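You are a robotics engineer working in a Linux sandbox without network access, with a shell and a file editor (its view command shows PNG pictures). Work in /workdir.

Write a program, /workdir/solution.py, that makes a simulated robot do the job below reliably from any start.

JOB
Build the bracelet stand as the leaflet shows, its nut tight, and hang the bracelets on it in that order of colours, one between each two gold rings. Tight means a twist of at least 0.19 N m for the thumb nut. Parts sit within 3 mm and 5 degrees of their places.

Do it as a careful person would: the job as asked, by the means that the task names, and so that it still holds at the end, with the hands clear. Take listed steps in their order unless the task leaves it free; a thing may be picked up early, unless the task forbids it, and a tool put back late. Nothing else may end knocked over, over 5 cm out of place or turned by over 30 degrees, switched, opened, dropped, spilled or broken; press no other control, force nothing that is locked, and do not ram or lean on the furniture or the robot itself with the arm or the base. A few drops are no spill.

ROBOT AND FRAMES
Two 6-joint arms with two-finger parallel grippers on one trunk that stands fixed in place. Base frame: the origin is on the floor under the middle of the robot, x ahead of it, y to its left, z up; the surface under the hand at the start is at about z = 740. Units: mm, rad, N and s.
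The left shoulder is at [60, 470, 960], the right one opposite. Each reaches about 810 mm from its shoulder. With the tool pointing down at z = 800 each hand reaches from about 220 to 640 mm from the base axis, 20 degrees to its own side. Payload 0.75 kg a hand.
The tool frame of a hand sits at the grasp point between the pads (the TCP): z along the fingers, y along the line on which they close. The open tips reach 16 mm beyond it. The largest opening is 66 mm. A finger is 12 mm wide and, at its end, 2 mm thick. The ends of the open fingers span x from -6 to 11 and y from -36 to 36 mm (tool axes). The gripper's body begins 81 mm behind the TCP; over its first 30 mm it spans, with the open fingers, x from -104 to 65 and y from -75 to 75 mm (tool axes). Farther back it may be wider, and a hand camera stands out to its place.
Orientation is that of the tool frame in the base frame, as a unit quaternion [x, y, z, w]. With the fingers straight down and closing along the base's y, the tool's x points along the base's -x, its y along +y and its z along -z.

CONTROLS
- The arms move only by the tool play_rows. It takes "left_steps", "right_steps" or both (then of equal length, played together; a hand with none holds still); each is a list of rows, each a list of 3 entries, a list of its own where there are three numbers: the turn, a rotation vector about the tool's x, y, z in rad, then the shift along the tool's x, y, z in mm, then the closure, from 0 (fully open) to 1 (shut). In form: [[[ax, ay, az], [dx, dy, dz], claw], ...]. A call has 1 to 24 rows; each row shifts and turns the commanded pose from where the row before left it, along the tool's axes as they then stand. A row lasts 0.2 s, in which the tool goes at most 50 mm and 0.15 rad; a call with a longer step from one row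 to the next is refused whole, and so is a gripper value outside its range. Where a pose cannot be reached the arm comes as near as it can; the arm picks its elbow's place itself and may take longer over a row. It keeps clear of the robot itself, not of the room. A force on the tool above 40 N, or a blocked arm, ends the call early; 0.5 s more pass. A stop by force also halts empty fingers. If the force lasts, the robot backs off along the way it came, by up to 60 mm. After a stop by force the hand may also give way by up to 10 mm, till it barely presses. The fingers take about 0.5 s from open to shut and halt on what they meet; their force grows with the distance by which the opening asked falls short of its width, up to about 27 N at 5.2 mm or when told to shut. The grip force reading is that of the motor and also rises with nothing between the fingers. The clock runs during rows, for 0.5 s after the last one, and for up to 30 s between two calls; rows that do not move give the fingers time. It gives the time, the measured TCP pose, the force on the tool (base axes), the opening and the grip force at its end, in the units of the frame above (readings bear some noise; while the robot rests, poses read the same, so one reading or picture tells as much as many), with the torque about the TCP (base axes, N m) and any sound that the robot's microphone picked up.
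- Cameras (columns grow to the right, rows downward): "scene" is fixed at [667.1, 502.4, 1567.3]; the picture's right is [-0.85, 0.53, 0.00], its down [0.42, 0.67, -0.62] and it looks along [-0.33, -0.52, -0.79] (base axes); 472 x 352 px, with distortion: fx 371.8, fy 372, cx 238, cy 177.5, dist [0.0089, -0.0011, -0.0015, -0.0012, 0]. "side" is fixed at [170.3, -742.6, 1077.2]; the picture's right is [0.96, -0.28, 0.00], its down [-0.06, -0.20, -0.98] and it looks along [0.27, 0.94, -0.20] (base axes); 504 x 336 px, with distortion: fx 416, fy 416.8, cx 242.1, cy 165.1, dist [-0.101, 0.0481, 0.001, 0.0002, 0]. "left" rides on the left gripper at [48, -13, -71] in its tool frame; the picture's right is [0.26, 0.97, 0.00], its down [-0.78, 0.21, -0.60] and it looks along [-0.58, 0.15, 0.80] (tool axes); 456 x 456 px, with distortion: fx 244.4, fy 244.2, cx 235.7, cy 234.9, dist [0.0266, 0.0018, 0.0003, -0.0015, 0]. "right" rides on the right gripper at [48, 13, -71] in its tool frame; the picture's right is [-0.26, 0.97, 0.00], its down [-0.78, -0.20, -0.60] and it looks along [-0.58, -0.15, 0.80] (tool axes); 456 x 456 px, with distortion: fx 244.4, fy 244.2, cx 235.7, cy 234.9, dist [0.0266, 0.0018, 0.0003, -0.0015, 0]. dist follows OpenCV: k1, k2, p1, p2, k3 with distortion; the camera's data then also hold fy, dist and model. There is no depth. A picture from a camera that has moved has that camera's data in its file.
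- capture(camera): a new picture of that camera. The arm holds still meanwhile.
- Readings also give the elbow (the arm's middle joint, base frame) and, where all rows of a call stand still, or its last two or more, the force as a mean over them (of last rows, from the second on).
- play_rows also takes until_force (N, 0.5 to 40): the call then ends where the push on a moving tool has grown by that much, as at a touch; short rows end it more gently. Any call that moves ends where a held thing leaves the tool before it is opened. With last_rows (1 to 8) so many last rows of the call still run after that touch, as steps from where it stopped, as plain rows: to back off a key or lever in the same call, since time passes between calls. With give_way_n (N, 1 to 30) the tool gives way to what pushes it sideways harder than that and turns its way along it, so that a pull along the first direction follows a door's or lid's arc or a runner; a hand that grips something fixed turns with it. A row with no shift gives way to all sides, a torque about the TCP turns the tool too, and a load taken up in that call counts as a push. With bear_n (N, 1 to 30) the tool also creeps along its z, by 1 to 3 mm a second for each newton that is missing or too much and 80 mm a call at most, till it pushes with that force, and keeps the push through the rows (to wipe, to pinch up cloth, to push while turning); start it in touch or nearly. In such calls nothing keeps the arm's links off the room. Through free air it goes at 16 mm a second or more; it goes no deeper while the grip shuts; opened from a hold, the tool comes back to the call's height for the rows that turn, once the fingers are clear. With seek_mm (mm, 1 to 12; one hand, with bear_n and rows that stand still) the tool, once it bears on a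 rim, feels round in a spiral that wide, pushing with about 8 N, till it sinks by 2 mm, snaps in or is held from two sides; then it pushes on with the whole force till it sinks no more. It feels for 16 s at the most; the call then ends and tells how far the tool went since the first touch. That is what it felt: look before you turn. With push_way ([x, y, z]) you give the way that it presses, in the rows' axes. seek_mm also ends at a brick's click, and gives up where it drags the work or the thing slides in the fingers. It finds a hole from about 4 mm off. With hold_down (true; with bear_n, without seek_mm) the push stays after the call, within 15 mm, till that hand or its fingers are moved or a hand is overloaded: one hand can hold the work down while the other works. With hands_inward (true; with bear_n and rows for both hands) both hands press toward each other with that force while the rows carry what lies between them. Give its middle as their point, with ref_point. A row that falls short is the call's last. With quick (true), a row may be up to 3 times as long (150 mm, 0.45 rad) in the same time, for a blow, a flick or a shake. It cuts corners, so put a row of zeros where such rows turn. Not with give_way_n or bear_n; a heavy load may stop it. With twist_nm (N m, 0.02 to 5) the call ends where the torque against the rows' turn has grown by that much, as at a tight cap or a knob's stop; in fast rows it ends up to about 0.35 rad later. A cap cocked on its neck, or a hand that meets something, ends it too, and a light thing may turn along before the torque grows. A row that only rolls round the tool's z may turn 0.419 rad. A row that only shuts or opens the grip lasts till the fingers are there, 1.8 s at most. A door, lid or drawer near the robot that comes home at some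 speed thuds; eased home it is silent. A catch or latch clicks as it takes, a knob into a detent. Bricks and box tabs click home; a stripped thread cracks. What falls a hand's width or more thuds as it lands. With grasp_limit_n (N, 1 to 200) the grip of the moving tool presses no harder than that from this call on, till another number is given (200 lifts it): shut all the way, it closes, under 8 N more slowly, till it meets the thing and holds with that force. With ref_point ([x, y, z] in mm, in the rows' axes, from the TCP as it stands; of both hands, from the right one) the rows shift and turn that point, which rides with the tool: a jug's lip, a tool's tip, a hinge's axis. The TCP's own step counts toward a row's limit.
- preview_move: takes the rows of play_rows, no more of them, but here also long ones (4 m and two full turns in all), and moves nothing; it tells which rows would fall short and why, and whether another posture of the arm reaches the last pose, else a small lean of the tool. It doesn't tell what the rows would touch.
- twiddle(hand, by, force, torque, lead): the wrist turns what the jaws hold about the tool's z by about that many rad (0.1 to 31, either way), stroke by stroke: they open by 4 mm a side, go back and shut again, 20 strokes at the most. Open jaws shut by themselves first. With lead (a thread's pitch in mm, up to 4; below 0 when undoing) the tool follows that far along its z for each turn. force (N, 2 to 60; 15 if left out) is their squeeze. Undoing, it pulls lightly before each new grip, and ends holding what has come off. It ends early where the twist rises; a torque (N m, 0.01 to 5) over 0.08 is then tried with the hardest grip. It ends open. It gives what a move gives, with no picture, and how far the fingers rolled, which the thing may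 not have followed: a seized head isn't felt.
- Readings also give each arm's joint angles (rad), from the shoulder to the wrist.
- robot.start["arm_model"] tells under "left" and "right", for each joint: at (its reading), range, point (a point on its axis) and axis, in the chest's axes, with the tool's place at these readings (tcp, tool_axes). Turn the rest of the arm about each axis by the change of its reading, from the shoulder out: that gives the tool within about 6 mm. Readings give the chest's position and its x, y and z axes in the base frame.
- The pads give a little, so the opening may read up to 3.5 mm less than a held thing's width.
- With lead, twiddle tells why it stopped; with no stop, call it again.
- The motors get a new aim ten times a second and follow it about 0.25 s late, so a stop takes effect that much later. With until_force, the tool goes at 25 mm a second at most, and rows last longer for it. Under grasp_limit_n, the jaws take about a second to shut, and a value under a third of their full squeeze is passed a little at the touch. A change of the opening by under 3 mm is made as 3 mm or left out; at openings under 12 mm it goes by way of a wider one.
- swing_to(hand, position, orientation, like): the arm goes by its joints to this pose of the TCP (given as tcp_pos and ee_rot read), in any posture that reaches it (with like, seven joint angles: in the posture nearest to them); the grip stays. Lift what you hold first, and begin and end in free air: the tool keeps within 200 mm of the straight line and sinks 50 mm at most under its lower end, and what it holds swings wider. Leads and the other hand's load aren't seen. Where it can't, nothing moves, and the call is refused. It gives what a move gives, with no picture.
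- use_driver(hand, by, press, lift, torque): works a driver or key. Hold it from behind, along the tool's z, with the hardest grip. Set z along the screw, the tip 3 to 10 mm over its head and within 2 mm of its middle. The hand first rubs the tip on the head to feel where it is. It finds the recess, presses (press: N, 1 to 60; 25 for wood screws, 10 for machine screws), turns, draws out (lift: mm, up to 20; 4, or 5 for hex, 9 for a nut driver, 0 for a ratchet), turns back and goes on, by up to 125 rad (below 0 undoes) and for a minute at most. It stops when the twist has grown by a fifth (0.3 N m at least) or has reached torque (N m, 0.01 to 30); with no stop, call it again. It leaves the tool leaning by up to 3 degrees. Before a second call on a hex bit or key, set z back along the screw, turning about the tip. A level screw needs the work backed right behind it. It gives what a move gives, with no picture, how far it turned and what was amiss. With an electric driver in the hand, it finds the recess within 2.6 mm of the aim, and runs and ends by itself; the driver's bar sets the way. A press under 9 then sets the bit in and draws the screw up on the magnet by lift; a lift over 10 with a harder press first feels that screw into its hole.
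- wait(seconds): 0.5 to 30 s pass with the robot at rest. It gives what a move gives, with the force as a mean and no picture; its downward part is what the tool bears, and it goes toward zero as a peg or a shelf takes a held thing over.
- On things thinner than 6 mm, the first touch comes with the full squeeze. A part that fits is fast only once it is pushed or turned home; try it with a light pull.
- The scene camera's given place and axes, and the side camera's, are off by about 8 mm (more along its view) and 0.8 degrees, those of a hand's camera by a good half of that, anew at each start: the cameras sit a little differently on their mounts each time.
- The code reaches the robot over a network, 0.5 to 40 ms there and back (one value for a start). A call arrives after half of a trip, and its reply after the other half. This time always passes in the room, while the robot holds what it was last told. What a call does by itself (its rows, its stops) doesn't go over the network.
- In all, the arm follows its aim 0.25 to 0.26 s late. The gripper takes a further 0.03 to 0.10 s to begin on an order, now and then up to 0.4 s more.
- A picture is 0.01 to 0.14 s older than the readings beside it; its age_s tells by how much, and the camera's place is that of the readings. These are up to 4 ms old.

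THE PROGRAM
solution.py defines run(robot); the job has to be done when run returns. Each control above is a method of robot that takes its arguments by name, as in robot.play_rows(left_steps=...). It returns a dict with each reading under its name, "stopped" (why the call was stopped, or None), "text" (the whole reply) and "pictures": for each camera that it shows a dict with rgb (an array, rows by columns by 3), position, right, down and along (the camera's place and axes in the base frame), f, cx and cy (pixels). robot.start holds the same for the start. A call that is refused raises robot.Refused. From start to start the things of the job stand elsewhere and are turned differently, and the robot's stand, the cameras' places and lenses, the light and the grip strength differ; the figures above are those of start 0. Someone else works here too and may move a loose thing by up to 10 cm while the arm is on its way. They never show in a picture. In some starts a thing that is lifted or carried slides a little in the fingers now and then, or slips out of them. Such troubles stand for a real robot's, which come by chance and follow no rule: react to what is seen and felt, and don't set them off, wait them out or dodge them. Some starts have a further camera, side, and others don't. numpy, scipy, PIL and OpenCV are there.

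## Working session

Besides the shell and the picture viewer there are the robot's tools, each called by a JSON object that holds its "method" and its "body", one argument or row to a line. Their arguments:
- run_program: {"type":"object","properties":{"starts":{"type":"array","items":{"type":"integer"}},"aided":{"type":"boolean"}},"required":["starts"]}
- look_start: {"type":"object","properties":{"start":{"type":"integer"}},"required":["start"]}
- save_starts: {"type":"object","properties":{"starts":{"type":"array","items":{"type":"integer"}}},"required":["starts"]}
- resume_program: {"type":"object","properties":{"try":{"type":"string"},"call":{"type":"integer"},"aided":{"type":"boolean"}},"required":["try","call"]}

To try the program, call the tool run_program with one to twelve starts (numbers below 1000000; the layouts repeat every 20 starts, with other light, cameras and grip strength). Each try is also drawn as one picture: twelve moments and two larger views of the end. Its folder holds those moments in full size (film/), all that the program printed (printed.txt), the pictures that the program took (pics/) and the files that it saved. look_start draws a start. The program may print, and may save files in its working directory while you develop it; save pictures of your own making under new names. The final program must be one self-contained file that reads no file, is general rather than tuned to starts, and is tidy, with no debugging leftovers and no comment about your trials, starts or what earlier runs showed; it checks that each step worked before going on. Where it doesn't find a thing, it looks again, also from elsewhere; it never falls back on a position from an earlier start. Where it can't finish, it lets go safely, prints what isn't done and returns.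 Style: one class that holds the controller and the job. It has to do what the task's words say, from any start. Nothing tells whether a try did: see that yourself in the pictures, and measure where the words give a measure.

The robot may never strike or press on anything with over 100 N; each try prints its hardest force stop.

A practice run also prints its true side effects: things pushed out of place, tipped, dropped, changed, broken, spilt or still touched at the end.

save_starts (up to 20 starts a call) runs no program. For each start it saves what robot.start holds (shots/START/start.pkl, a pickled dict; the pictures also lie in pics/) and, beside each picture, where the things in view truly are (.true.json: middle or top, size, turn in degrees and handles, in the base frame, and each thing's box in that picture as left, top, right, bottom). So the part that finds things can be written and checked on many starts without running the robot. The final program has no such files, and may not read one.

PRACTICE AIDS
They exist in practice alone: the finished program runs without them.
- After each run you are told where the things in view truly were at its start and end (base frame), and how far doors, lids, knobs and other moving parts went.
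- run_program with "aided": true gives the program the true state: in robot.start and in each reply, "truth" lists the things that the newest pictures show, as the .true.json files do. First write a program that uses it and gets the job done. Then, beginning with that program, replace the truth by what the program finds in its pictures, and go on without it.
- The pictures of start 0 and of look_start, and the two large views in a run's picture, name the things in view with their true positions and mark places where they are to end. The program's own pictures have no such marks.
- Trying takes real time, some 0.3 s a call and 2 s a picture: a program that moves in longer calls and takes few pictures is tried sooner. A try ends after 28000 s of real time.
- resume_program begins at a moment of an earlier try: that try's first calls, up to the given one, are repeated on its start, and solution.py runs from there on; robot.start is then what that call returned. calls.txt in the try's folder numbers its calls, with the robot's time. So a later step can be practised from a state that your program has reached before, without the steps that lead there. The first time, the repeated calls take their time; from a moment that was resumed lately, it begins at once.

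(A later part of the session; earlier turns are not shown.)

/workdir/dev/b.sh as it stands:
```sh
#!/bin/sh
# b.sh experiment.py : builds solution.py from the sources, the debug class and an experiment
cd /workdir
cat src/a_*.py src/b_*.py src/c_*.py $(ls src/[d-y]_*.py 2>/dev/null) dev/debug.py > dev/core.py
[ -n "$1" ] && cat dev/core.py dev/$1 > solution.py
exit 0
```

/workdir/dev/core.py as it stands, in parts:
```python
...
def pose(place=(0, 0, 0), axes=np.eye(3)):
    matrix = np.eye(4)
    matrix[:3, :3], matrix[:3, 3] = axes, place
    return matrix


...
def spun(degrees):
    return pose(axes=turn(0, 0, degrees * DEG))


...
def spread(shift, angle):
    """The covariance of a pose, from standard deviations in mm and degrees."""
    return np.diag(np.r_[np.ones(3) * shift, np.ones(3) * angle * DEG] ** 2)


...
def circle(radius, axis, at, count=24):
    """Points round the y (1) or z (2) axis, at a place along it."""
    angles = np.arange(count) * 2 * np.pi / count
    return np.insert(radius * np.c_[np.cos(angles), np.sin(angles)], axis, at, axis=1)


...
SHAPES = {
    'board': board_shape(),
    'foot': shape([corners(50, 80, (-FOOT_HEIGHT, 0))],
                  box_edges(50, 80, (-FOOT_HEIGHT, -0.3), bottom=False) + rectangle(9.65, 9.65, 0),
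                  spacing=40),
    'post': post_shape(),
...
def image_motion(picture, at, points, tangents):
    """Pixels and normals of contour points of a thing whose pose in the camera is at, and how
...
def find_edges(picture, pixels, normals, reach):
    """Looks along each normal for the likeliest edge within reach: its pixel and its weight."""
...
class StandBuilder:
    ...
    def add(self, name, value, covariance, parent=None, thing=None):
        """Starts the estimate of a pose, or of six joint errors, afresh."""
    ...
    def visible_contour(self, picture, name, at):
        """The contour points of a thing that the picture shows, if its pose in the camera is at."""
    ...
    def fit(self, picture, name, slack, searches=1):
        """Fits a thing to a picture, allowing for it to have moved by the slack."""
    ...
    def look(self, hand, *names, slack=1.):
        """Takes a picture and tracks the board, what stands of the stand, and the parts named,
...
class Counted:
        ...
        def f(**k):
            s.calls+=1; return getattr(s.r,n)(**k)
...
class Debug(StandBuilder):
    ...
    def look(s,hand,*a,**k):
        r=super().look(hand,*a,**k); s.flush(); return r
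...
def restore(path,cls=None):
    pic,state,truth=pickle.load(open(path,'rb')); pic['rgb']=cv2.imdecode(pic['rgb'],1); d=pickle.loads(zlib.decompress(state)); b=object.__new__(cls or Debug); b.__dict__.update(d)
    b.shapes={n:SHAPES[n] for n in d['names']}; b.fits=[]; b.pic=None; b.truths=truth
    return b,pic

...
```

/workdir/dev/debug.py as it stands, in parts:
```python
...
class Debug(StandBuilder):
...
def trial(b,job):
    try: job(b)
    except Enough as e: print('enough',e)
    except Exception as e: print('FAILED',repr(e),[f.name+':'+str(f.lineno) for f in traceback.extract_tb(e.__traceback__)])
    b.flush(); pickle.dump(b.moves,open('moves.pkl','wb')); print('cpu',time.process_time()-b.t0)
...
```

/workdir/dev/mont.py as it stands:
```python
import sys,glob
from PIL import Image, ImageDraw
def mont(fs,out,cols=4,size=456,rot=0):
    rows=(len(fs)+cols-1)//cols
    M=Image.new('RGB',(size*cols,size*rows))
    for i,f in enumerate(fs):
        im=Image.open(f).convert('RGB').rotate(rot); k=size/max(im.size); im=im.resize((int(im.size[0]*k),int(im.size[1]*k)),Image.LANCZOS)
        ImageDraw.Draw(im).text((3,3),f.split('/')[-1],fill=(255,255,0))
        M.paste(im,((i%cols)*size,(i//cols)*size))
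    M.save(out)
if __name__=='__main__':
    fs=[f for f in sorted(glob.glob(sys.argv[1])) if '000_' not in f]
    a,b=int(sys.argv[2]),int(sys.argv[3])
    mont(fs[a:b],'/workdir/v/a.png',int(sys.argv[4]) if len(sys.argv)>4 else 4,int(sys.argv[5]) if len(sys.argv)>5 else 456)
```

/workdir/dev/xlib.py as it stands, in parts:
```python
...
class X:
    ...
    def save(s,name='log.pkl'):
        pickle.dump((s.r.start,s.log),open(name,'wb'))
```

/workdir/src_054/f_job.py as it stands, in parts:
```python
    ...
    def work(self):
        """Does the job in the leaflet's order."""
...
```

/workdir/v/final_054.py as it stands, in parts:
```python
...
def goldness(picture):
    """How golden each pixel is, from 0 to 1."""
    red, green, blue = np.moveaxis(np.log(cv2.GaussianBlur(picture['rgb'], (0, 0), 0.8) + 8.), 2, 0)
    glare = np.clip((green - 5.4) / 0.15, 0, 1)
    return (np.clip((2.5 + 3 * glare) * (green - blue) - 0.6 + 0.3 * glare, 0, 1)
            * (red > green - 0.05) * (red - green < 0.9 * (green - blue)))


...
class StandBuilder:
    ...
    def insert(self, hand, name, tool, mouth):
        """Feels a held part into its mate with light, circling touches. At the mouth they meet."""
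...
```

View /workdir/v/a.png

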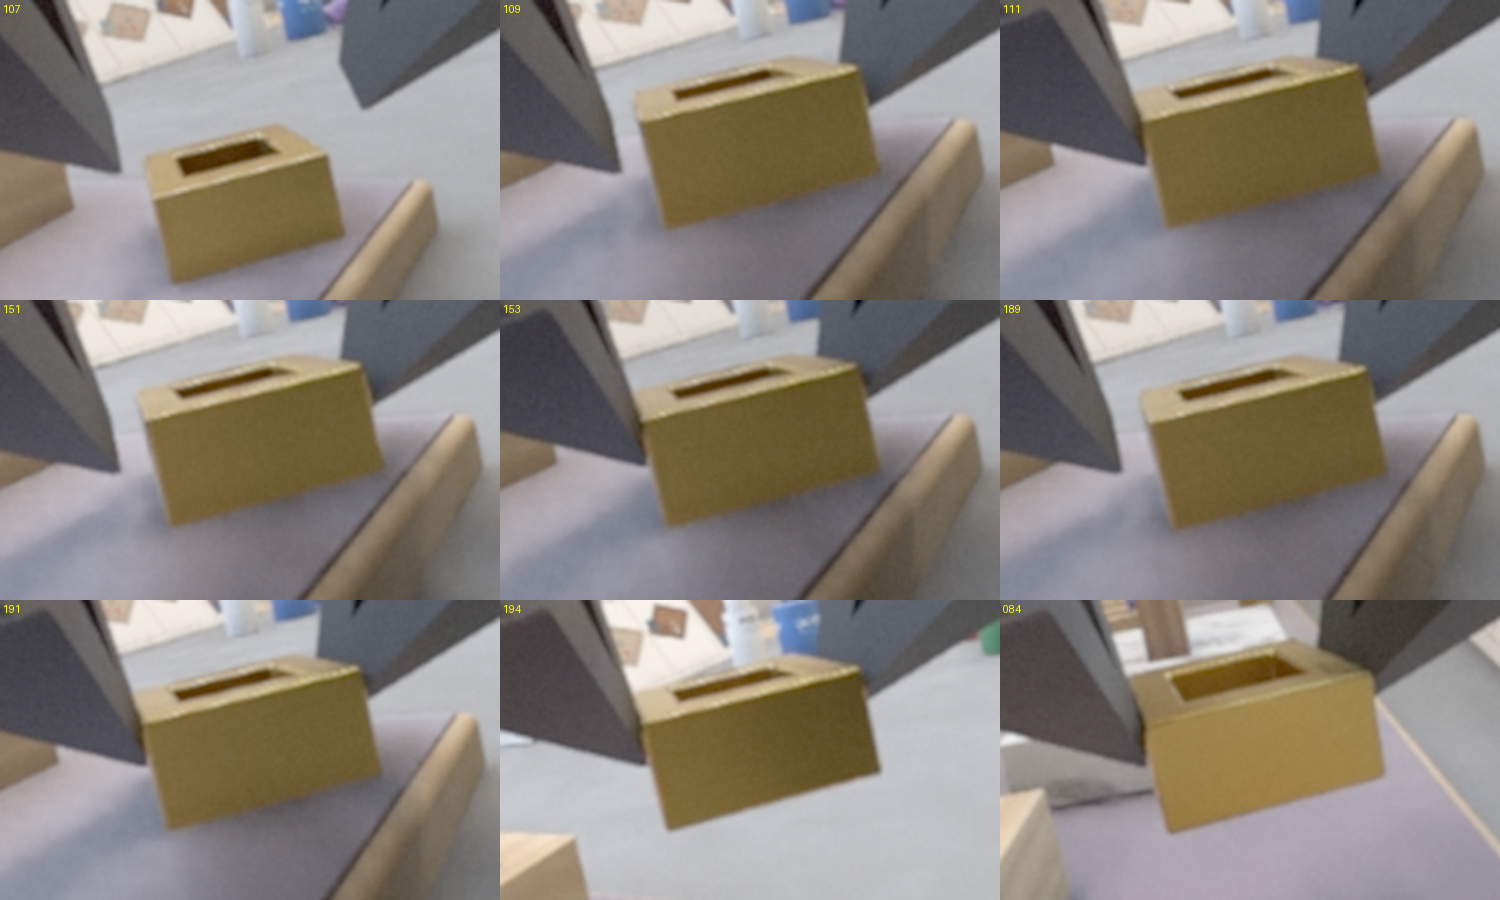

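```bash
cd /workdir && cat > solution.py <<'E'
def run(robot):
    print(robot.start['stopped']); print(robot.start['text'])
E
```

```text
(no output)
```

{"method": "resume_program", "body": {
  "try": "054_start70",
  "call": 91
}}

```text
start 70: the program ran to its end; ended at 174 s after 0 calls; force stops 0; side effects: none; picture: runs/055_start70/film.png
truly, at the start (base frame, mm): square post middle [538.0, -175.0, 846.0], turned -90.0 degrees; square sleeve middle [523.0, -130.0, 760.0], turned -167.0 degrees; velvet bar middle [330.0, 35.0, 780.0], turned -90.0 degrees; bead bracelet middle [427.0, 230.0, 792.0], turned -90.0 degrees; bead bracelet middle [427.0, -210.0, 792.0], turned -91.0 degrees; bead bracelet middle [427.0, -110.0, 792.0], turned -91.0 degrees; bead bracelet middle [427.0, 280.0, 792.0], turned -90.0 degrees; bead bracelet middle [427.0, 180.0, 792.0], turned -90.0 degrees; bead bracelet middle [427.0, -160.0, 792.0], turned -91.0 degrees; thumb nut middle [543.0, 244.0, 760.0], turned 48.0 degrees; bracelet board middle [435.0, 35.0, 761.0], turned -90.0 degrees; marble foot middle [495.0, 35.0, 765.0], turned -90.0 degrees
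truly, at the end (base frame, mm): square post middle [495.0, 35.0, 850.0], turned -90.0 degrees; square sleeve middle [323.0, -221.0, 760.0], turned -136.0 degrees; velvet bar middle [330.0, 35.0, 780.0], turned -90.0 degrees; bead bracelet middle [427.0, 231.0, 792.0], turned -90.0 degrees; bead bracelet middle [427.0, -209.0, 792.0], turned -90.0 degrees; bead bracelet middle [427.0, -109.0, 792.0], turned -90.0 degrees; bead bracelet middle [427.0, 281.0, 792.0], turned -90.0 degrees; bead bracelet middle [427.0, 181.0, 792.0], turned -90.0 degrees; bead bracelet middle [427.0, -159.0, 792.0], turned -90.0 degrees; thumb nut middle [543.0, 244.0, 760.0], turned 48.0 degrees; bracelet board middle [435.0, 35.0, 761.0], turned -90.0 degrees; marble foot middle [495.0, 35.0, 765.0], turned -90.0 degrees; oil vial middle [445.0, -645.0, 774.0], turned -90.0 degrees
stopped in row 8 (right hand): the held thing left the tool; the commanded pose is now the measured one
clock: 174.0
left_tcp_pos: [293.7, 344.2, 1055.7]
left_ee_rot: [0.182, 0.961, -0.026, 0.207]
left_force: [-0.9, 0.2, -0.6]
left_moment: [0.04, -0.13, 0.01]
left_gripper_width: 66.1
left_finger_force: 0.0
left_joint angles: [0.572, -0.579, 0.0, 2.168, -0.115, 1.147, 0.223]
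left_elbow: [-36.1, 532.0, 1243.9]
right_tcp_pos: [325.6, -227.7, 806.8]
right_ee_rot: [0.366, 0.811, -0.196, 0.412]
right_force: [0.5, 1.1, 0.8]
right_moment: [-0.1, 0.0, -0.05]
right_gripper_width: 0.0
right_finger_force: 25.8
right_joint angles: [1.157, 0.63, 0.0, 1.888, -0.859, 1.3, 2.546]
right_elbow: [149.8, -264.1, 1166.9]
right joints allow a turn about the tool's z of: [0.524, -3.491]
chest position: [0.1, 0.1, 960.0]
chest axes: [[1.0, 0.0, 0.0], [0.0, 1.0, 0.0], [0.0, 0.0, 1.0]]
stopped in row 8 (right hand): the held thing left the tool; the commanded pose is now the measured one
```

```bash
cd /workdir && cp v/final_054.py solution.py && cat > dev/pm.py <<'E'
import sys,glob
sys.path.insert(0,'/workdir/dev')
from mont import mont
n=lambda f:int(f.split('/')[-1].split('_')[0])
fs=sorted([f for f in glob.glob('/workdir/runs/%s/pics/*.png'%sys.argv[1]) if int(sys.argv[2])<=n(f)<=int(sys.argv[3])],key=n)
step=int(sys.argv[4]) if len(sys.argv)>4 else 1
fs=fs[::step][:48]; print(len(fs))
mont(fs,'/workdir/v/a.png',8,190,180)
E
python dev/pm.py 054_start65 1 130
```

```text
44
```

View /workdir/v/a.png

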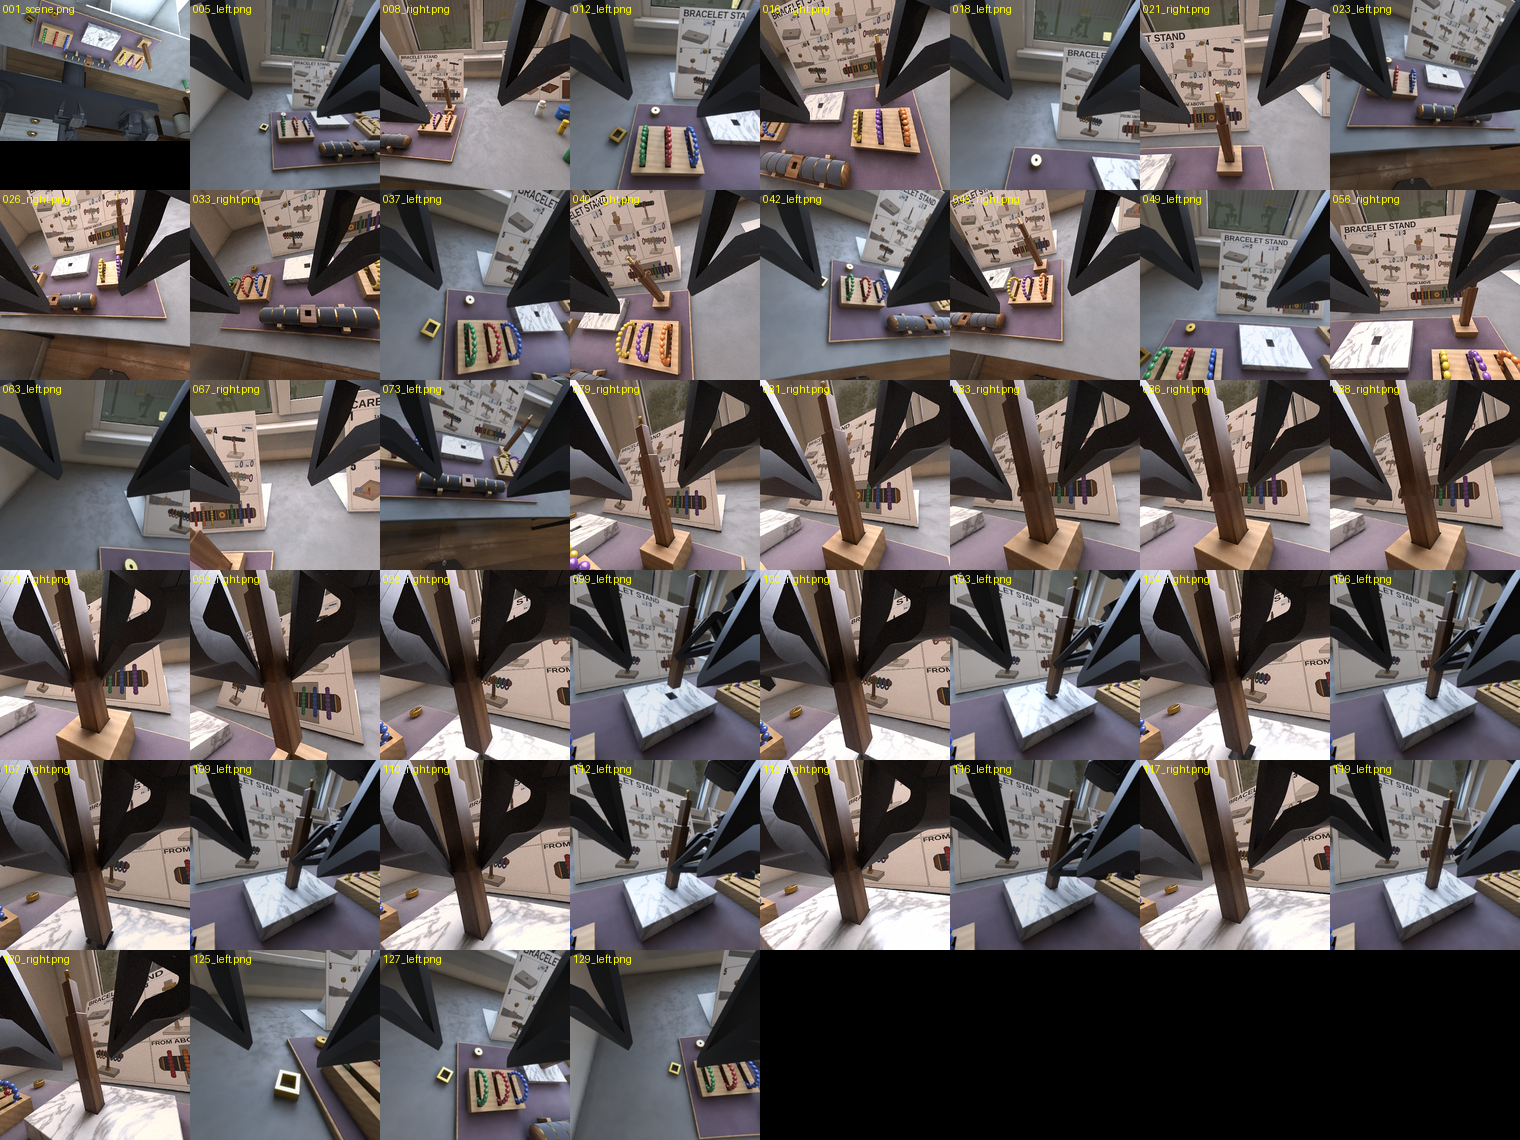

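```bash
cd /workdir && python - <<'E'
import importlib.util,numpy as np,cv2,glob
from PIL import Image
spec=importlib.util.spec_from_file_location('s','v/final_054.py');s=importlib.util.module_from_spec(spec);spec.loader.exec_module(s)
rows=[]
for f in ['012','037','125','127']:
    rgb=np.array(Image.open(f'runs/054_start65/pics/{f}_left.png').convert('RGB'))
    g=s.goldness({'rgb':rgb})
    rows.append(np.vstack([rgb,np.uint8(np.dstack([g]*3)*255)]))
Image.fromarray(np.hstack(rows)).resize((1600,800)).save('v/a.png')
np.set_printoptions(precision=2,suppress=True)
for d in sorted(glob.glob('runs/054_*')):
    out=[]
    for c in ('left','right','scene'):
        fs=sorted(glob.glob(d+f'/pics/0[01]?_{c}.png'))[:3]
        r=[]
        for f in fs:
            a=np.log(np.array(Image.open(f).convert('RGB'),float)+8).reshape(-1,3); a=a[(a[:,1]>4.3)&(a.max(1)<5.5)]
            r.append(np.median(a[:,[0,2]]-a[:,[1]],axis=0))
        out.append(' '.join('%5.2f,%5.2f'%tuple(x) for x in r))
    print(d[-2:],' | '.join(out))
E
```

```text
60  0.06,-0.08  0.04,-0.07  0.06,-0.08 |  0.01, 0.04 -0.04, 0.02  0.06, 0.01 |  0.07,-0.03  0.07,-0.03
63  0.01,-0.05  0.01,-0.06  0.02,-0.05 |  0.02, 0.03  0.00,-0.01  0.04,-0.03 |  0.02,-0.01  0.02,-0.01
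64  0.04, 0.06  0.00, 0.04  0.02, 0.05 |  0.03, 0.04  0.01, 0.05  0.03, 0.05 |  0.06, 0.01  0.06, 0.00
65  0.01, 0.04 -0.01, 0.03  0.02, 0.04 |  0.11, 0.00  0.05, 0.00  0.13,-0.02 | -0.04, 0.05 -0.04, 0.05
67  0.07,-0.04  0.07,-0.05  0.08,-0.06 | -0.01, 0.11 -0.07, 0.11  0.01, 0.10 |  0.07, 0.02  0.07, 0.02
68  0.12,-0.06  0.12,-0.08  0.13,-0.09 |  0.02, 0.08  0.00, 0.07  0.07, 0.07 |  0.07,-0.01  0.07,-0.01
70  0.03,-0.04  0.03,-0.04  0.03,-0.04 |  0.04, 0.00  0.00, 0.00  0.03, 0.01 |  0.06,-0.02  0.06,-0.02
71  0.02, 0.03  0.01, 0.02  0.02, 0.03 |  0.09, 0.01  0.05, 0.02  0.07, 0.03 | -0.04, 0.06 -0.04, 0.06
72  0.04, 0.05  0.07,-0.01  0.07, 0.03 | -0.01, 0.09 -0.02, 0.09  0.00, 0.09 |  0.04, 0.03  0.04, 0.03
74  0.04,-0.05  0.05,-0.10  0.05,-0.09 |  0.01, 0.01 -0.02, 0.02  0.05, 0.01 |  0.05,-0.03  0.05,-0.03
76 -0.05, 0.07 -0.08, 0.06 -0.06, 0.07 |  0.06, 0.03  0.01, 0.05  0.04, 0.05 |  0.03, 0.04  0.03, 0.04
77  0.04, 0.00  0.04,-0.02  0.05,-0.03 |  0.04, 0.05 -0.01, 0.04  0.06, 0.04 |  0.01, 0.04  0.01, 0.04
```

View /workdir/v/a.png

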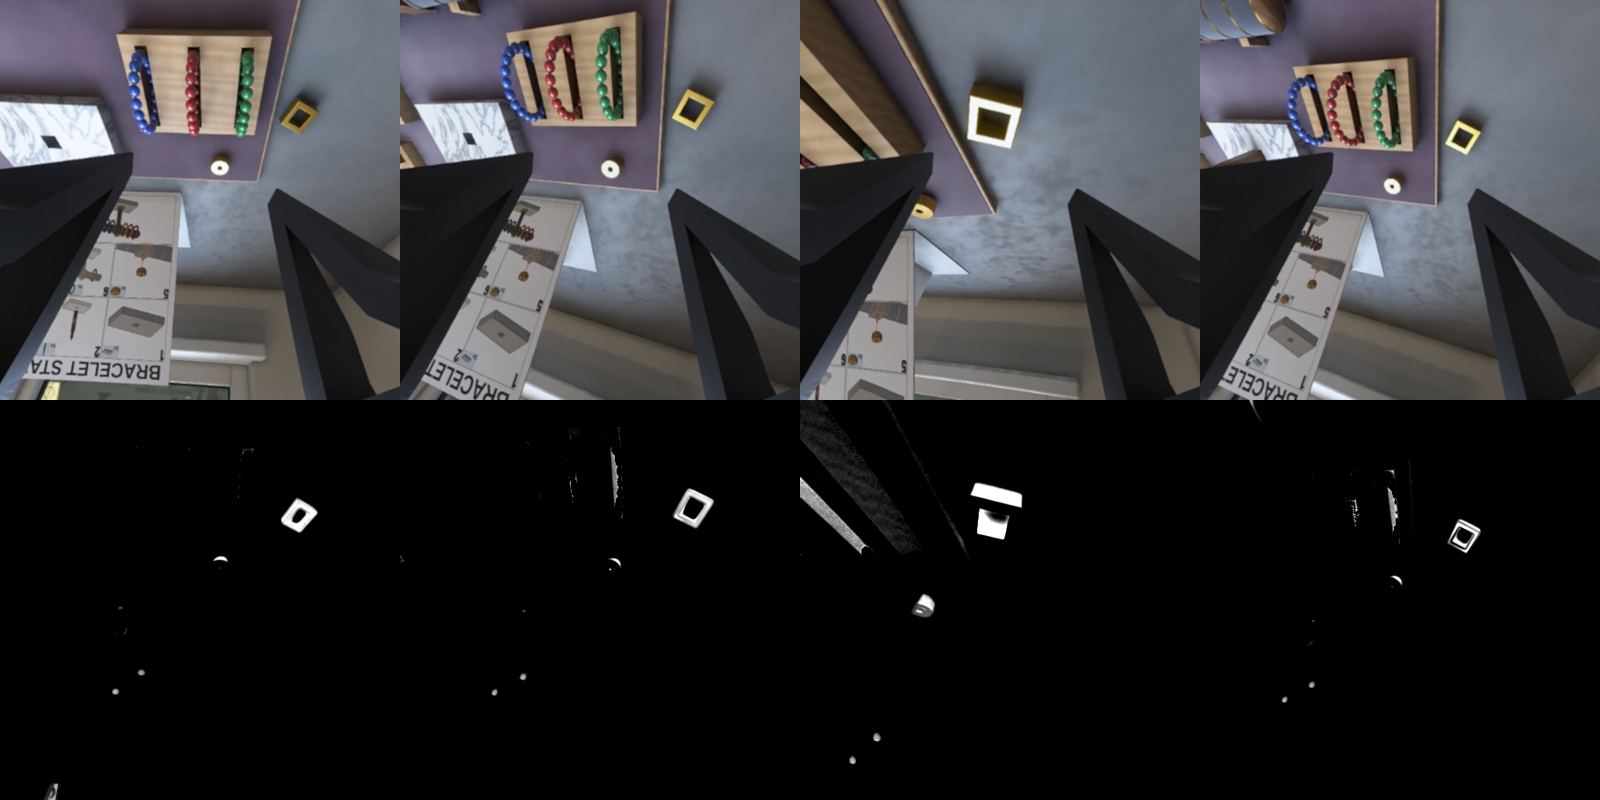

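```bash
cd /workdir && cat dev/x_full.py; cat dev/pv.py | head -40; cat dev/ed.py; grep -n "say\|mark(" src/*.py | wc -l; for d in runs/054_*; do case $d in *65|*70) ;; *) ;; esac; done; python dev/pm.py 054_start65 125 420 3
```

```text
def run(robot): trial(Debug(robot),lambda b:b.work())
import sys,cv2,numpy as np,glob
run=glob.glob('/workdir/runs/%s_*'%sys.argv[1])[0] if '_' not in sys.argv[1] else '/workdir/runs/'+sys.argv[1]
cols=int(sys.argv[2]); size=int(sys.argv[3]); ims=[]
for n in sys.argv[4:]:
    im=cv2.imread('%s/o%03d.jpg'%(run,int(n))); im=cv2.resize(im,(size,size),interpolation=cv2.INTER_AREA)
    cv2.putText(im,n,(size-45,size-8),0,.6,(0,255,255),2); ims.append(im)
while len(ims)%cols: ims.append(ims[0]*0)
cv2.imwrite('/workdir/v/a.png',np.vstack([np.hstack(ims[i:i+cols]) for i in range(0,len(ims),cols)]))
A='/workdir/src/a_geometry.py'; B='/workdir/src/b_pictures.py'; C='/workdir/src/c_core.py'; D='/workdir/src/d_find.py'; H='/workdir/src/e_hands.py'; J='/workdir/src/f_job.py'
def sub(path, old, new):
    s=open(path).read(); assert s.count(old)==1,(path,old[:60],s.count(old)); open(path,'w').write(s.replace(old,new))
def cut(path, first, after, new):
    s=open(path).read(); assert s.count(first)==1,(first,s.count(first)); a=s.index(first); b=s.index(after,a+1) if after else len(s); open(path,'w').write(s[:a]+new+s[b:])
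22
42
```

View /workdir/v/a.png

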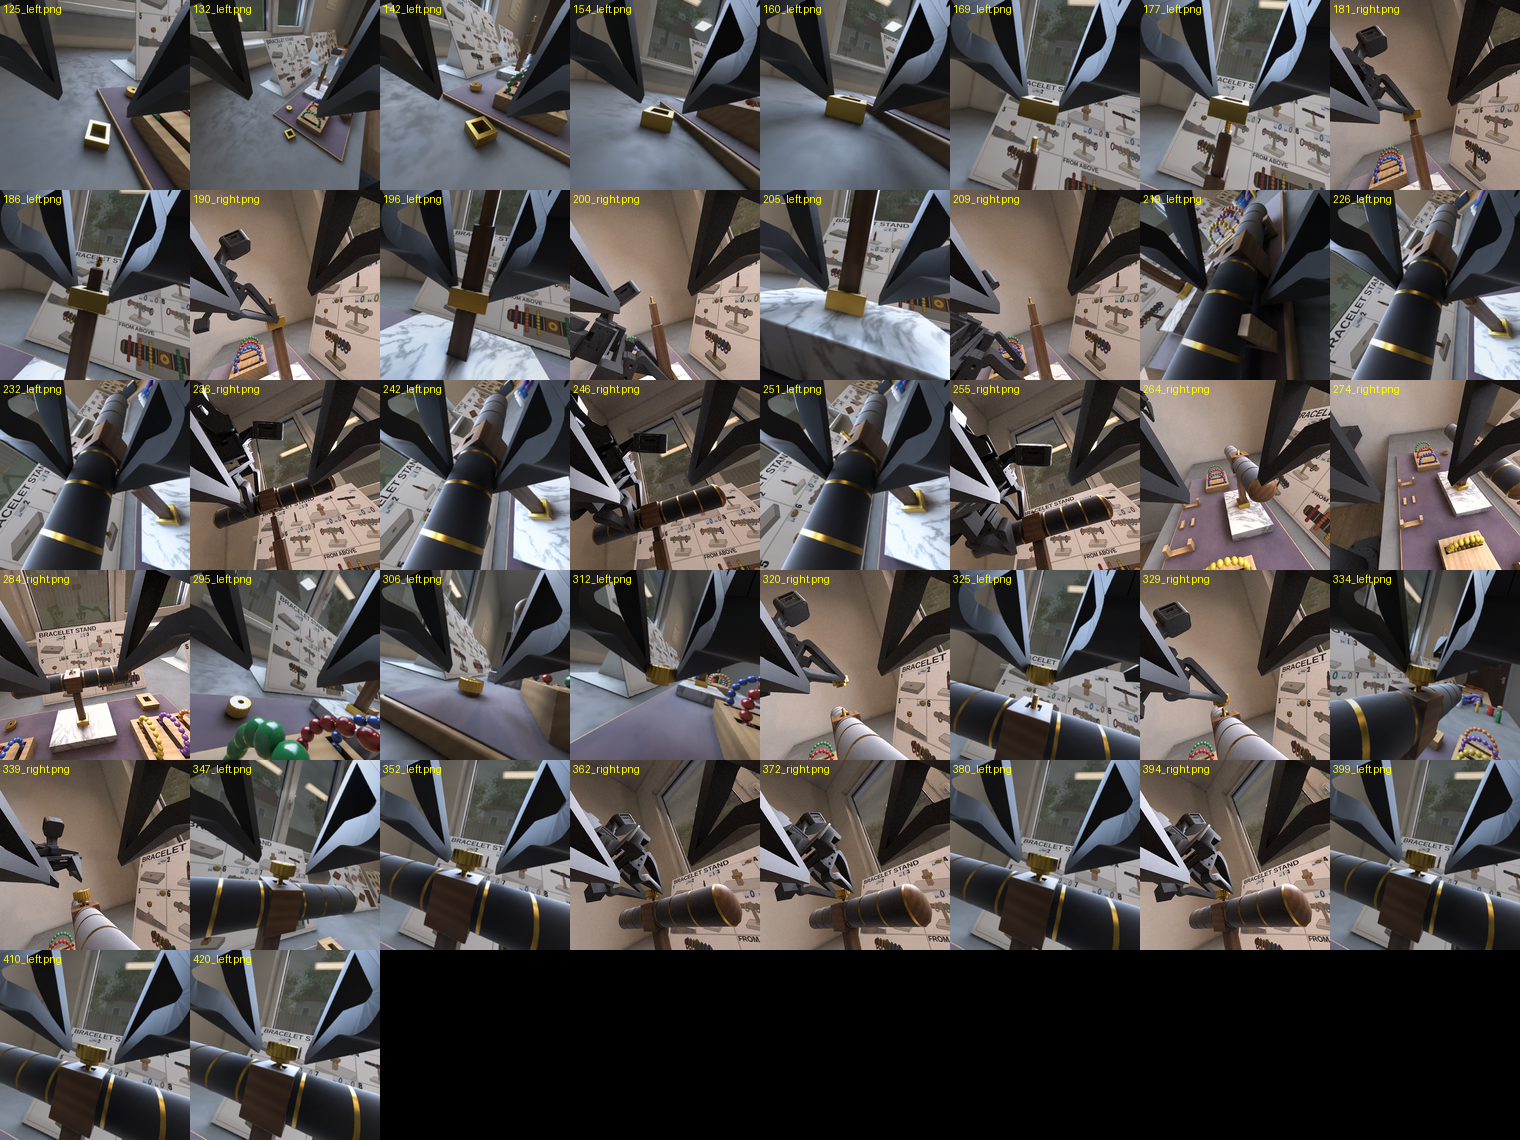

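```bash
cd /workdir && for d in runs/054_*; do case $d in *65|*70|*76|*74|*77|*67) ;; *) rm -rf $d/pics;; esac; done; cat > dev/x_cap.py <<'E'
Debug.cap=300
def run(robot): trial(Debug(robot),lambda b:b.work())
E
sh dev/b.sh x_cap.py; sed -n 80,140p dev/debug.py
```

```text
            o=s.truth[t]; s.add(n,inverse(s.where('board'))@pose(o['centre'],turn(0,0,o['yaw']*DEG)),spread((2,2,.5),(1,1,3)),'board',SHAPES[n])
        for n,y in zip(('blue','red','green','yellow','purple','orange'),SLOTS): s.add(n,pose((RACK_X,y,40)),spread((1.5,1,1),(3,8,2)),'board',SHAPES[n])
    def doubt(s,n,base): r=s.relative(n,base)[1]; return r@s.covariance@r.T
    def show(s,*names,base='board'):
        for n in names: s.say(n,'in',base,np.round(between(np.eye(4),s.relative(n,base)[0])/[1,1,1,DEG,DEG,DEG],2).tolist(),'sd',np.round(np.sqrt(np.diag(s.doubt(n,base)))/[1,1,1,DEG,DEG,DEG],2).tolist())
def restore(path,cls=None):
    pic,state,truth=pickle.load(open(path,'rb')); pic['rgb']=cv2.imdecode(pic['rgb'],1); d=pickle.loads(zlib.decompress(state)); b=object.__new__(cls or Debug); b.__dict__.update(d)
    b.shapes={n:SHAPES[n] for n in d['names']}; b.fits=[]; b.pic=None; b.truths=truth
    return b,pic

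def begin(robot):
    b=Debug(robot)
    for h in HANDS: b.find_fingers(dict(robot.start['pictures'][h],camera=h+' camera'))
    b.capture('scene'); b.pic=None
    b.cheat(); return b
def trial(b,job):
    try: job(b)
    except Enough as e: print('enough',e)
    except Exception as e: print('FAILED',repr(e),[f.name+':'+str(f.lineno) for f in traceback.extract_tb(e.__traceback__)])
    b.flush(); pickle.dump(b.moves,open('moves.pkl','wb')); print('cpu',time.process_time()-b.t0)
def survey(b):
    B=b.where('board')
    for h in HANDS: b.look(h)
    for h in HANDS:
        b.view(h,apply(B,[(20,100*SIDE[h],20)]),-35*SIDE[h],55,290)
        b.view(h,apply(B,[(60,30*SIDE[h],20)]),-45*SIDE[h],35,220)
        b.park(h)
def resume_snap(robot,path):
    calls=int([l for l in open(os.path.dirname(path)+'/calls.txt') if 'capture' in l][int(path[-7:-4])-1].split()[0])
    b,pic=restore(path); b.moves=[]; b.t0=time.process_time(); b.robot=Counted(robot); b.robot.start=pickle.load(open(os.path.dirname(path)+'/start.pkl','rb')); b.robot.calls=calls
    print('resumed at',calls,b.reading['clock'],robot.start.get('clock')); return b
```

{"method": "resume_program", "body": {
  "try": "054_start65",
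  "call": 0
}}

```text
refused: call: 1 to 904 in that try
```

{"method": "run_program", "body": {
  "starts": [65],
  "aided": true
}}

```text
start 65: the program ran to its end; ended at 301 s after 125 calls; force stops 0; side effects: none; picture: runs/056_start65/film.png
truly, at the start (base frame, mm): square post middle [638.0, -175.0, 846.0], turned -90.0 degrees; square sleeve middle [564.0, 356.0, 748.0], turned 64.0 degrees; velvet bar middle [430.0, 35.0, 780.0], turned -90.0 degrees; bead bracelet middle [527.0, 230.0, 792.0], turned -178.0 degrees; bead bracelet middle [527.0, -210.0, 792.0], turned -178.0 degrees; bead bracelet middle [527.0, -110.0, 792.0], turned -178.0 degrees; bead bracelet middle [527.0, 280.0, 792.0], turned -178.0 degrees; bead bracelet middle [527.0, 180.0, 792.0], turned -178.0 degrees; bead bracelet middle [527.0, -160.0, 792.0], turned -178.0 degrees; thumb nut middle [635.0, 260.0, 760.0], turned 90.0 degrees; bracelet board middle [535.0, 35.0, 761.0], turned -90.0 degrees; marble foot middle [595.0, 35.0, 765.0], turned -90.0 degrees
truly, at the end (base frame, mm): square post middle [595.0, 35.0, 850.0], turned -90.0 degrees; square sleeve middle [564.0, 356.0, 748.0], turned 64.0 degrees; velvet bar middle [430.0, 35.0, 780.0], turned -90.0 degrees; bead bracelet middle [527.0, 230.0, 792.0], turned -138.0 degrees; bead bracelet middle [527.0, -210.0, 792.0], turned -138.0 degrees; bead bracelet middle [527.0, -110.0, 792.0], turned -138.0 degrees; bead bracelet middle [527.0, 280.0, 792.0], turned -138.0 degrees; bead bracelet middle [527.0, 180.0, 792.0], turned -138.0 degrees; bead bracelet middle [527.0, -160.0, 792.0], turned -138.0 degrees; thumb nut middle [635.0, 260.0, 760.0], turned 90.0 degrees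; marble foot middle [595.0, 35.0, 765.0], turned -90.0 degrees; bracelet board middle [535.0, 35.0, 761.0], turned -90.0 degrees
enough cap
cpu 39.900104635999995
```

```bash
cd /workdir && cp v/final_054.py solution.py; grep -v '  move' runs/056_start65/log.txt | cut -c1-170 | awk 'NR<28 || NR>52'
```

```text
[   0.0] FOUND board [530.25, 40.35, 751.98, 0.0, -0.01, 0.03] [(3.8, [0.72], [480.0, 100.0, 752.0], [0.0, 0.0, 1.0]), (3.76, [0.71], [480.0, 50.0, 752.0], [0.0, 0.0, 1.0
[   0.0]   pic 1 scene board:0.72/255/0,0
[   9.0]   pic 2 left  board:0.77/150/4,4 foot:0.89/57/1,1
[  14.6]   pic 3 right board:0.82/115/4,4
[  21.3]   pic 4 left  board:0.77/175/6,6 foot:0.88/55/2,2
[  21.3] FOUND sleeve [29.62, 321.6, -3.96, 0.14, -0.3, 154.1] [(2.78, [0.77], [28.0, 315.0, -4.0], [0.0, 0.0, 1.0]), (2.78, [0.77], [28.0, 313.0, -4.0], [0.0, 0.0, 1.0])
[  21.3] NOT FOUND nut  []
[  29.5]   pic 5 right board:0.74/246/17,17 foot:0.89/50/6,6
[  29.5] NOT FOUND nut  []
[  32.0]   pic 6 left  board:0.98/90/1,1 foot:0.88/48/2,2
[  32.0] NOT FOUND nut  []
[  34.4]   pic 7 right board:0.87/60/3,3 foot:0.88/32/1,1
[  34.4] NOT FOUND nut  []
[  38.8]   pic 8 left  board:0.59/123/2,2 foot:0.92/58/1,1
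[  38.8] NOT FOUND nut  []
[  43.8]   pic 9 right board:0.69/138/6,6 foot:0.92/56/1,1
[  43.8] NOT FOUND nut  [(1.1, [0.62], [92.0, 219.0, 8.0], [0.0, 0.0, 1.0]), (1.05, [0.61], [101.0, 219.0, 8.0], [0.0, 0.0, 1.0])]
[  62.1]   pic 10 right board:0.70/185/14,14 foot:0.92/69/4,4
[  62.1] NOT FOUND nut  [(0.75, [0.45], [74.0, -177.0, 8.0], [0.0, 0.0, 1.0]), (0.63, [0.4], [65.0, -177.0, 8.0], [0.0, 0.0, 1.0])]
[  70.7]   pic 11 left  board:0.84/195/2,2 foot:0.85/70/3,3
[  70.7] NOT FOUND nut  []
[  75.6]   pic 12 right board:0.82/215/3,3 foot:0.83/57/2,2
[  75.6] NOT FOUND nut  [(0.62, [0.31], [-7.0, -93.0, 8.0], [0.0, 0.0, 1.0]), (0.57, [0.3], [11.0, -93.0, 8.0], [0.0, 0.0, 1.0])]
[  80.3]   pic 13 left  board:0.71/190/2,2 foot:0.84/36/1,1
[  80.3] NOT FOUND nut  [(1.22, [0.63], [92.0, 231.0, 8.0], [0.0, 0.0, 1.0]), (0.68, [0.38], [83.0, 231.0, 8.0], [0.0, 0.0, 1.0])]
[  85.2]   pic 14 right board:0.77/200/2,2 foot:0.92/67/2,2
[  85.2] NOT FOUND nut  [(0.82, [0.46], [56.0, -93.0, 8.0], [0.0, 0.0, 1.0]), (0.8, [0.45], [38.0, -93.0, 8.0], [0.0, 0.0, 1.0])]
[ 197.4]   pic 30 left  board:0.83/89/57,57 foot:0.82/85/47,2 post:0.82/113/4,4
[ 197.4]   pic 31 right board:0.81/83/2,2 foot:0.89/53/17,17 post:0.87/173/1,1
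[ 197.4] HOVER post [0.59, -0.07, 3.5, 0.0, 0.09, -0.01]
[ 202.2]   pic 32 left  board:0.80/60/32,32 foot:0.85/82/2,2 post:0.84/108/4,4
[ 202.2]   pic 33 right board:0.76/73/6,6 foot:0.86/47/12,12 post:0.87/157/0,0
[ 202.2] PECK post [-0.2, -0.41, -5.71, 0.23, -0.18, -0.16]
[ 204.7]   pic 34 left  board:0.90/63/20,20 foot:0.85/76/2,2 post:0.84/97/10,10
[ 204.7]   pic 35 right board:0.70/61/6,6 foot:0.82/58/11,11 post:0.86/138/2,2
[ 204.7] SEAT post [-0.59, 0.39, -19.15, 0.13, -0.31, 0.03]
[ 206.3]   pic 36 left  board:0.88/47/20,20 foot:0.85/74/1,1 post:0.85/98/1,1
[ 206.3]   pic 37 right board:0.76/67/2,2 foot:0.87/62/4,4 post:0.88/157/1,1
[ 209.3]   pic 38 left  board:0.83/86/39,39 foot:0.90/83/1,1 post:0.83/112/2,2
[ 209.3]   pic 39 right board:0.80/49/2,2 foot:0.85/74/7,7 post:0.88/159/7,7
[ 209.3] LEFT post [-0.43, 0.31, -19.75, -0.01, -0.21, -0.13]
[ 209.3] MARK post call 91
[ 223.0]   pic 40 left  board:0.84/82/4,4
[ 223.0] NOT FOUND sleeve  [(1.16, [0.39], [28.0, 322.0, -4.0], [0.0, 0.0, 1.0]), (0.96, [0.34], [28.0, 315.0, -4.0], [0.0, 0.0, 1.0])]
[ 226.6]   pic 41 left  board:0.86/179/1,1 foot:0.84/47/4,4 post:0.86/19/0,0
[ 226.6] NOT FOUND sleeve  [(1.24, [0.42], [25.0, 327.0, -4.0], [0.0, 0.0, 1.0]), (1.12, [0.39], [25.0, 313.0, -4.0], [0.0, 0.0, 1.0])]
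[ 230.0]   pic 42 left  board:0.83/122/7,7
[ 233.8]   pic 43 left  board:0.68/93/5,5 foot:0.93/41/2,2 post:0.67/41/3,3
[ 240.4]   pic 44 left  board:0.74/102/3,3
[ 244.1] FOUND sleeve [29.55, 321.0, -4.49, -151.54, -94.77, 0.43] [(6.27, [0.55, 0.73, 0.66], [30.0, 321.0, -4.0], [0.0, -0.0, -1.0]), (6.02, [0.52, 0.73, 0.65], [31.0, 
[ 261.3]   pic 45 left  board:0.79/82/2,2
[ 265.3]   pic 46 left  board:0.64/72/2,2 foot:0.91/39/1,1 post:0.45/18/0,0
[ 269.6]   pic 47 left  board:0.83/88/0,0
[ 277.4] FOUND sleeve [28.97, 320.84, -3.75, -151.15, -94.68, -0.45] [(5.88, [0.47, 0.66, 0.68], [30.0, 321.0, -4.0], [-0.0, 0.0, -1.0]), (5.87, [0.47, 0.66, 0.68], [30.0
[ 277.4] PICK sleeve left 5.4 [ 6.9 -3.4 -6.4] [28.97, 320.84, -3.75, -151.15, -94.68, -0.45]
[ 291.6]   pic 48 left  board:0.82/111/0,0 foot:0.78/12/0,0 sleeve:0.72/48/2,2
[ 294.3]   pic 49 left  board:0.64/52/1,1 sleeve:0.72/58/30,3
[ 297.4]   pic 50 left  board:0.78/45/7,7 sleeve:0.68/55/35,4
[ 299.1]   pic 51 left  board:0.82/63/1,1 sleeve:0.67/59/1,1
```

```bash
cd /workdir && cat > dev/gl.py <<'E'
import sys; sys.path.insert(0,'/workdir/dev')
from core import *
import os; os.chdir('/workdir/v')
ims=[]
for n,name,at in ((40,'sleeve',pose((29,321,-4))@spun(64)),(41,'sleeve',pose((29,321,-4))@spun(64)),(45,'sleeve',pose((29,321,-4))@spun(64)),(4,'nut',pose((100,225,8))),(6,'nut',pose((100,225,8))),(11,'nut',pose((100,225,8)))):
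    b,pic=restore('/workdir/runs/056_start65/p%03d.pkl'%n); b.capture=lambda c:pic; b.flush=lambda:None
    b.shapes.pop(name,None); b.look(pic['camera'].split()[0])
    b.add(name,at,spread((3,3,.3),(.3,.3,5)),'board',SHAPES[name]); f=b.fit(pic,name,0,3); print(n,name,f.share,f.count,f.points)
    P,T,L=b.visible_contour(pic,name,f.pose); px,nm,_=image_motion(pic,f.pose,P,T); fd,w=find_edges(pic,px,nm,2)
    c=px.mean(0).astype(int); r=int(np.ptp(px,axis=0).max()/2)+8; k=500/(2*r)
    im=cv2.resize(np.pad(pic['rgb'],((99,99),(99,99),(0,0)))[c[1]-r+99:c[1]+r+99,c[0]-r+99:c[0]+r+99],(500,500),interpolation=cv2.INTER_NEAREST)
    for p,q,ww in zip(px,fd,w):
        p=tuple(np.int32((p-c+r+.5)*k)); q=tuple(np.int32((q-c+r+.5)*k)); cv2.line(im,p,q,(255,0,0),1); cv2.circle(im,p,2,(0,200,255),-1)
    ims.append(im)
cv2.imwrite('a.png',np.vstack([np.hstack(ims[:3]),np.hstack(ims[3:])])[...,::-1])
E
python dev/gl.py
```

```text
40 sleeve 0.33155922608536337 29.066692153483523 87.66666666666667
41 sleeve 0.4356186253017563 19.602838138579035 45.0
45 sleeve 0.39283227374031204 36.63815673084643 93.26666666666665
4 nut 0.6125482180676869 14.701157233624485 24.0
6 nut 0.542336880118091 20.111659304379206 37.08333333333333
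11 nut 0.5683233188296276 16.756065850160184 29.483333333333327
```

View /workdir/v/a.png

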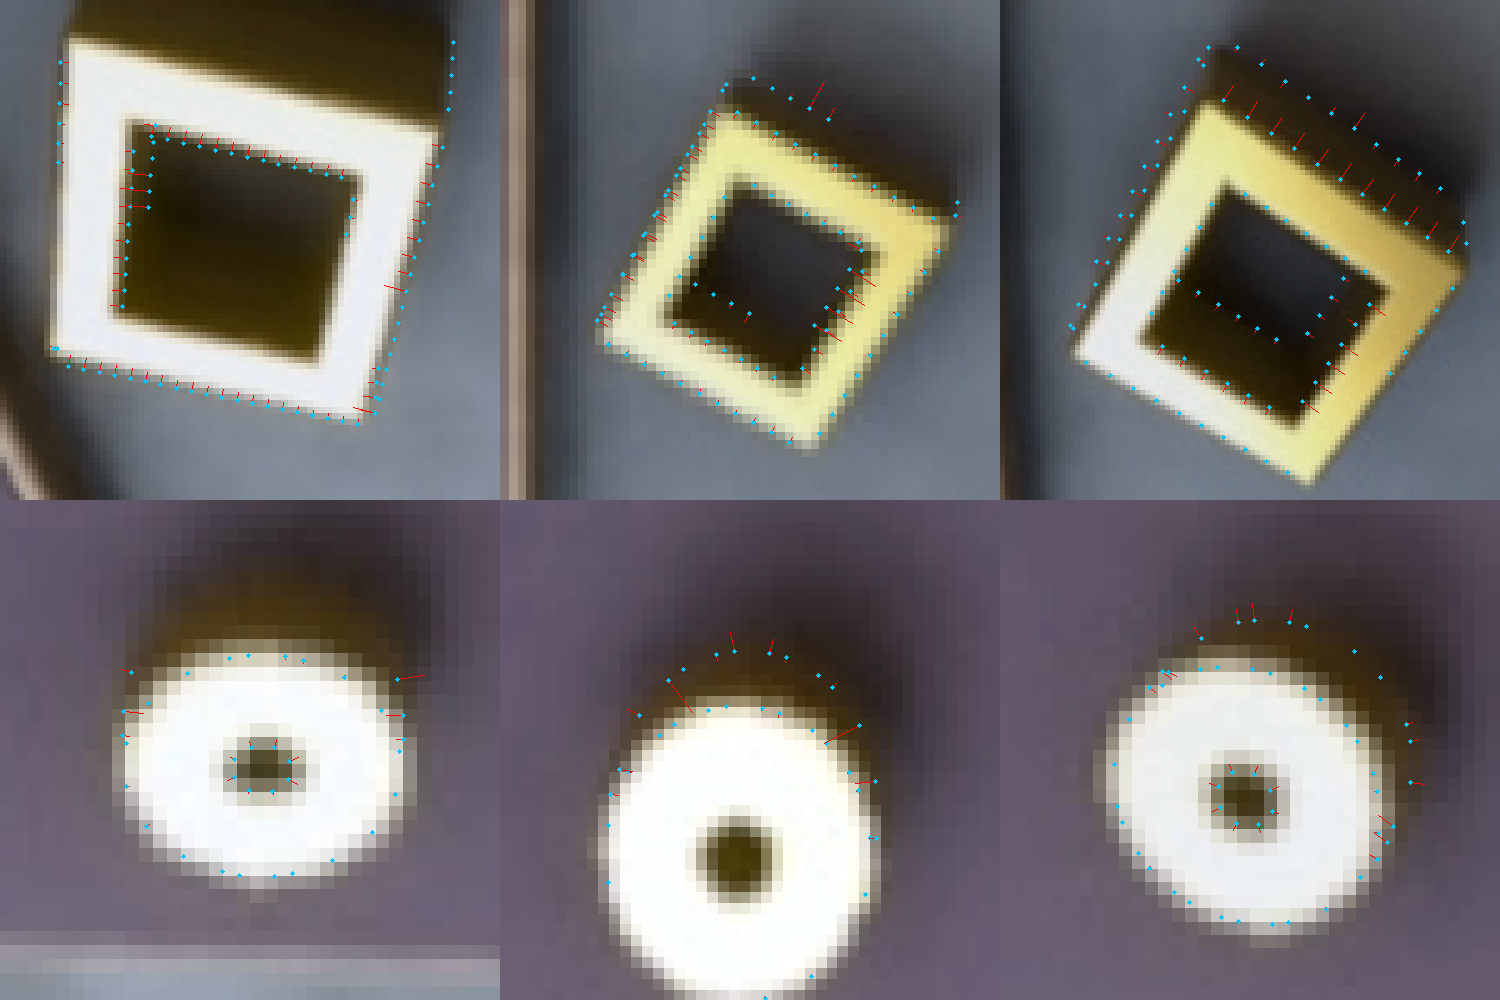

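```bash
cd /workdir && grep -n "TROUBLE" -B8 -A4 src/f_job.py | head -40; grep -n "def lost" -A6 src/*.py; grep -n "def check_grips" -A10 src/c_core.py
```

```text
325-                    self.recover(getattr(self.troubles[-1], 'missing', None))
326-                for part in self.done + [name]:
327-                    if part in COURSES and part not in self.shapes:
328-                        self.search(part)
329-                step(name)
330-                return
331-            except Exception as trouble:
332-                self.troubles.append(trouble)
333:                self.say('TROUBLE', name, trouble, [f.name + ':' + str(f.lineno) for f in traceback.extract_tb(trouble.__traceback__)][1:])
334-                self.mark(f'trouble_{name}{len(self.troubles)}')
335-        raise RuntimeError(self.troubles[-1])
336-
337-    def let_go(self):
src/c_core.py:40:def lost(name):
src/c_core.py-41-    """The error for a thing that is not where it should be, and has to be looked for."""
src/c_core.py-42-    error = RuntimeError(f'the {name} is not where it should be')
src/c_core.py-43-    error.missing = name
src/c_core.py-44-    return error
src/c_core.py-45-
src/c_core.py-46-
349:    def check_grips(self):
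350-        """Notices a part that has slipped out of the fingers."""
351-        for hand in HANDS:
352-            for name in self.held(hand):
353-                if self.width(hand) < 3:
354-                    self.attach(name, 'board')
355-                    raise lost(name)
356-
357-    def shake_up(self, hand):
358-        """Allows for the joints' giving way under a push."""
359-        self.loosen(hand + ' sway', STRAIN)
```

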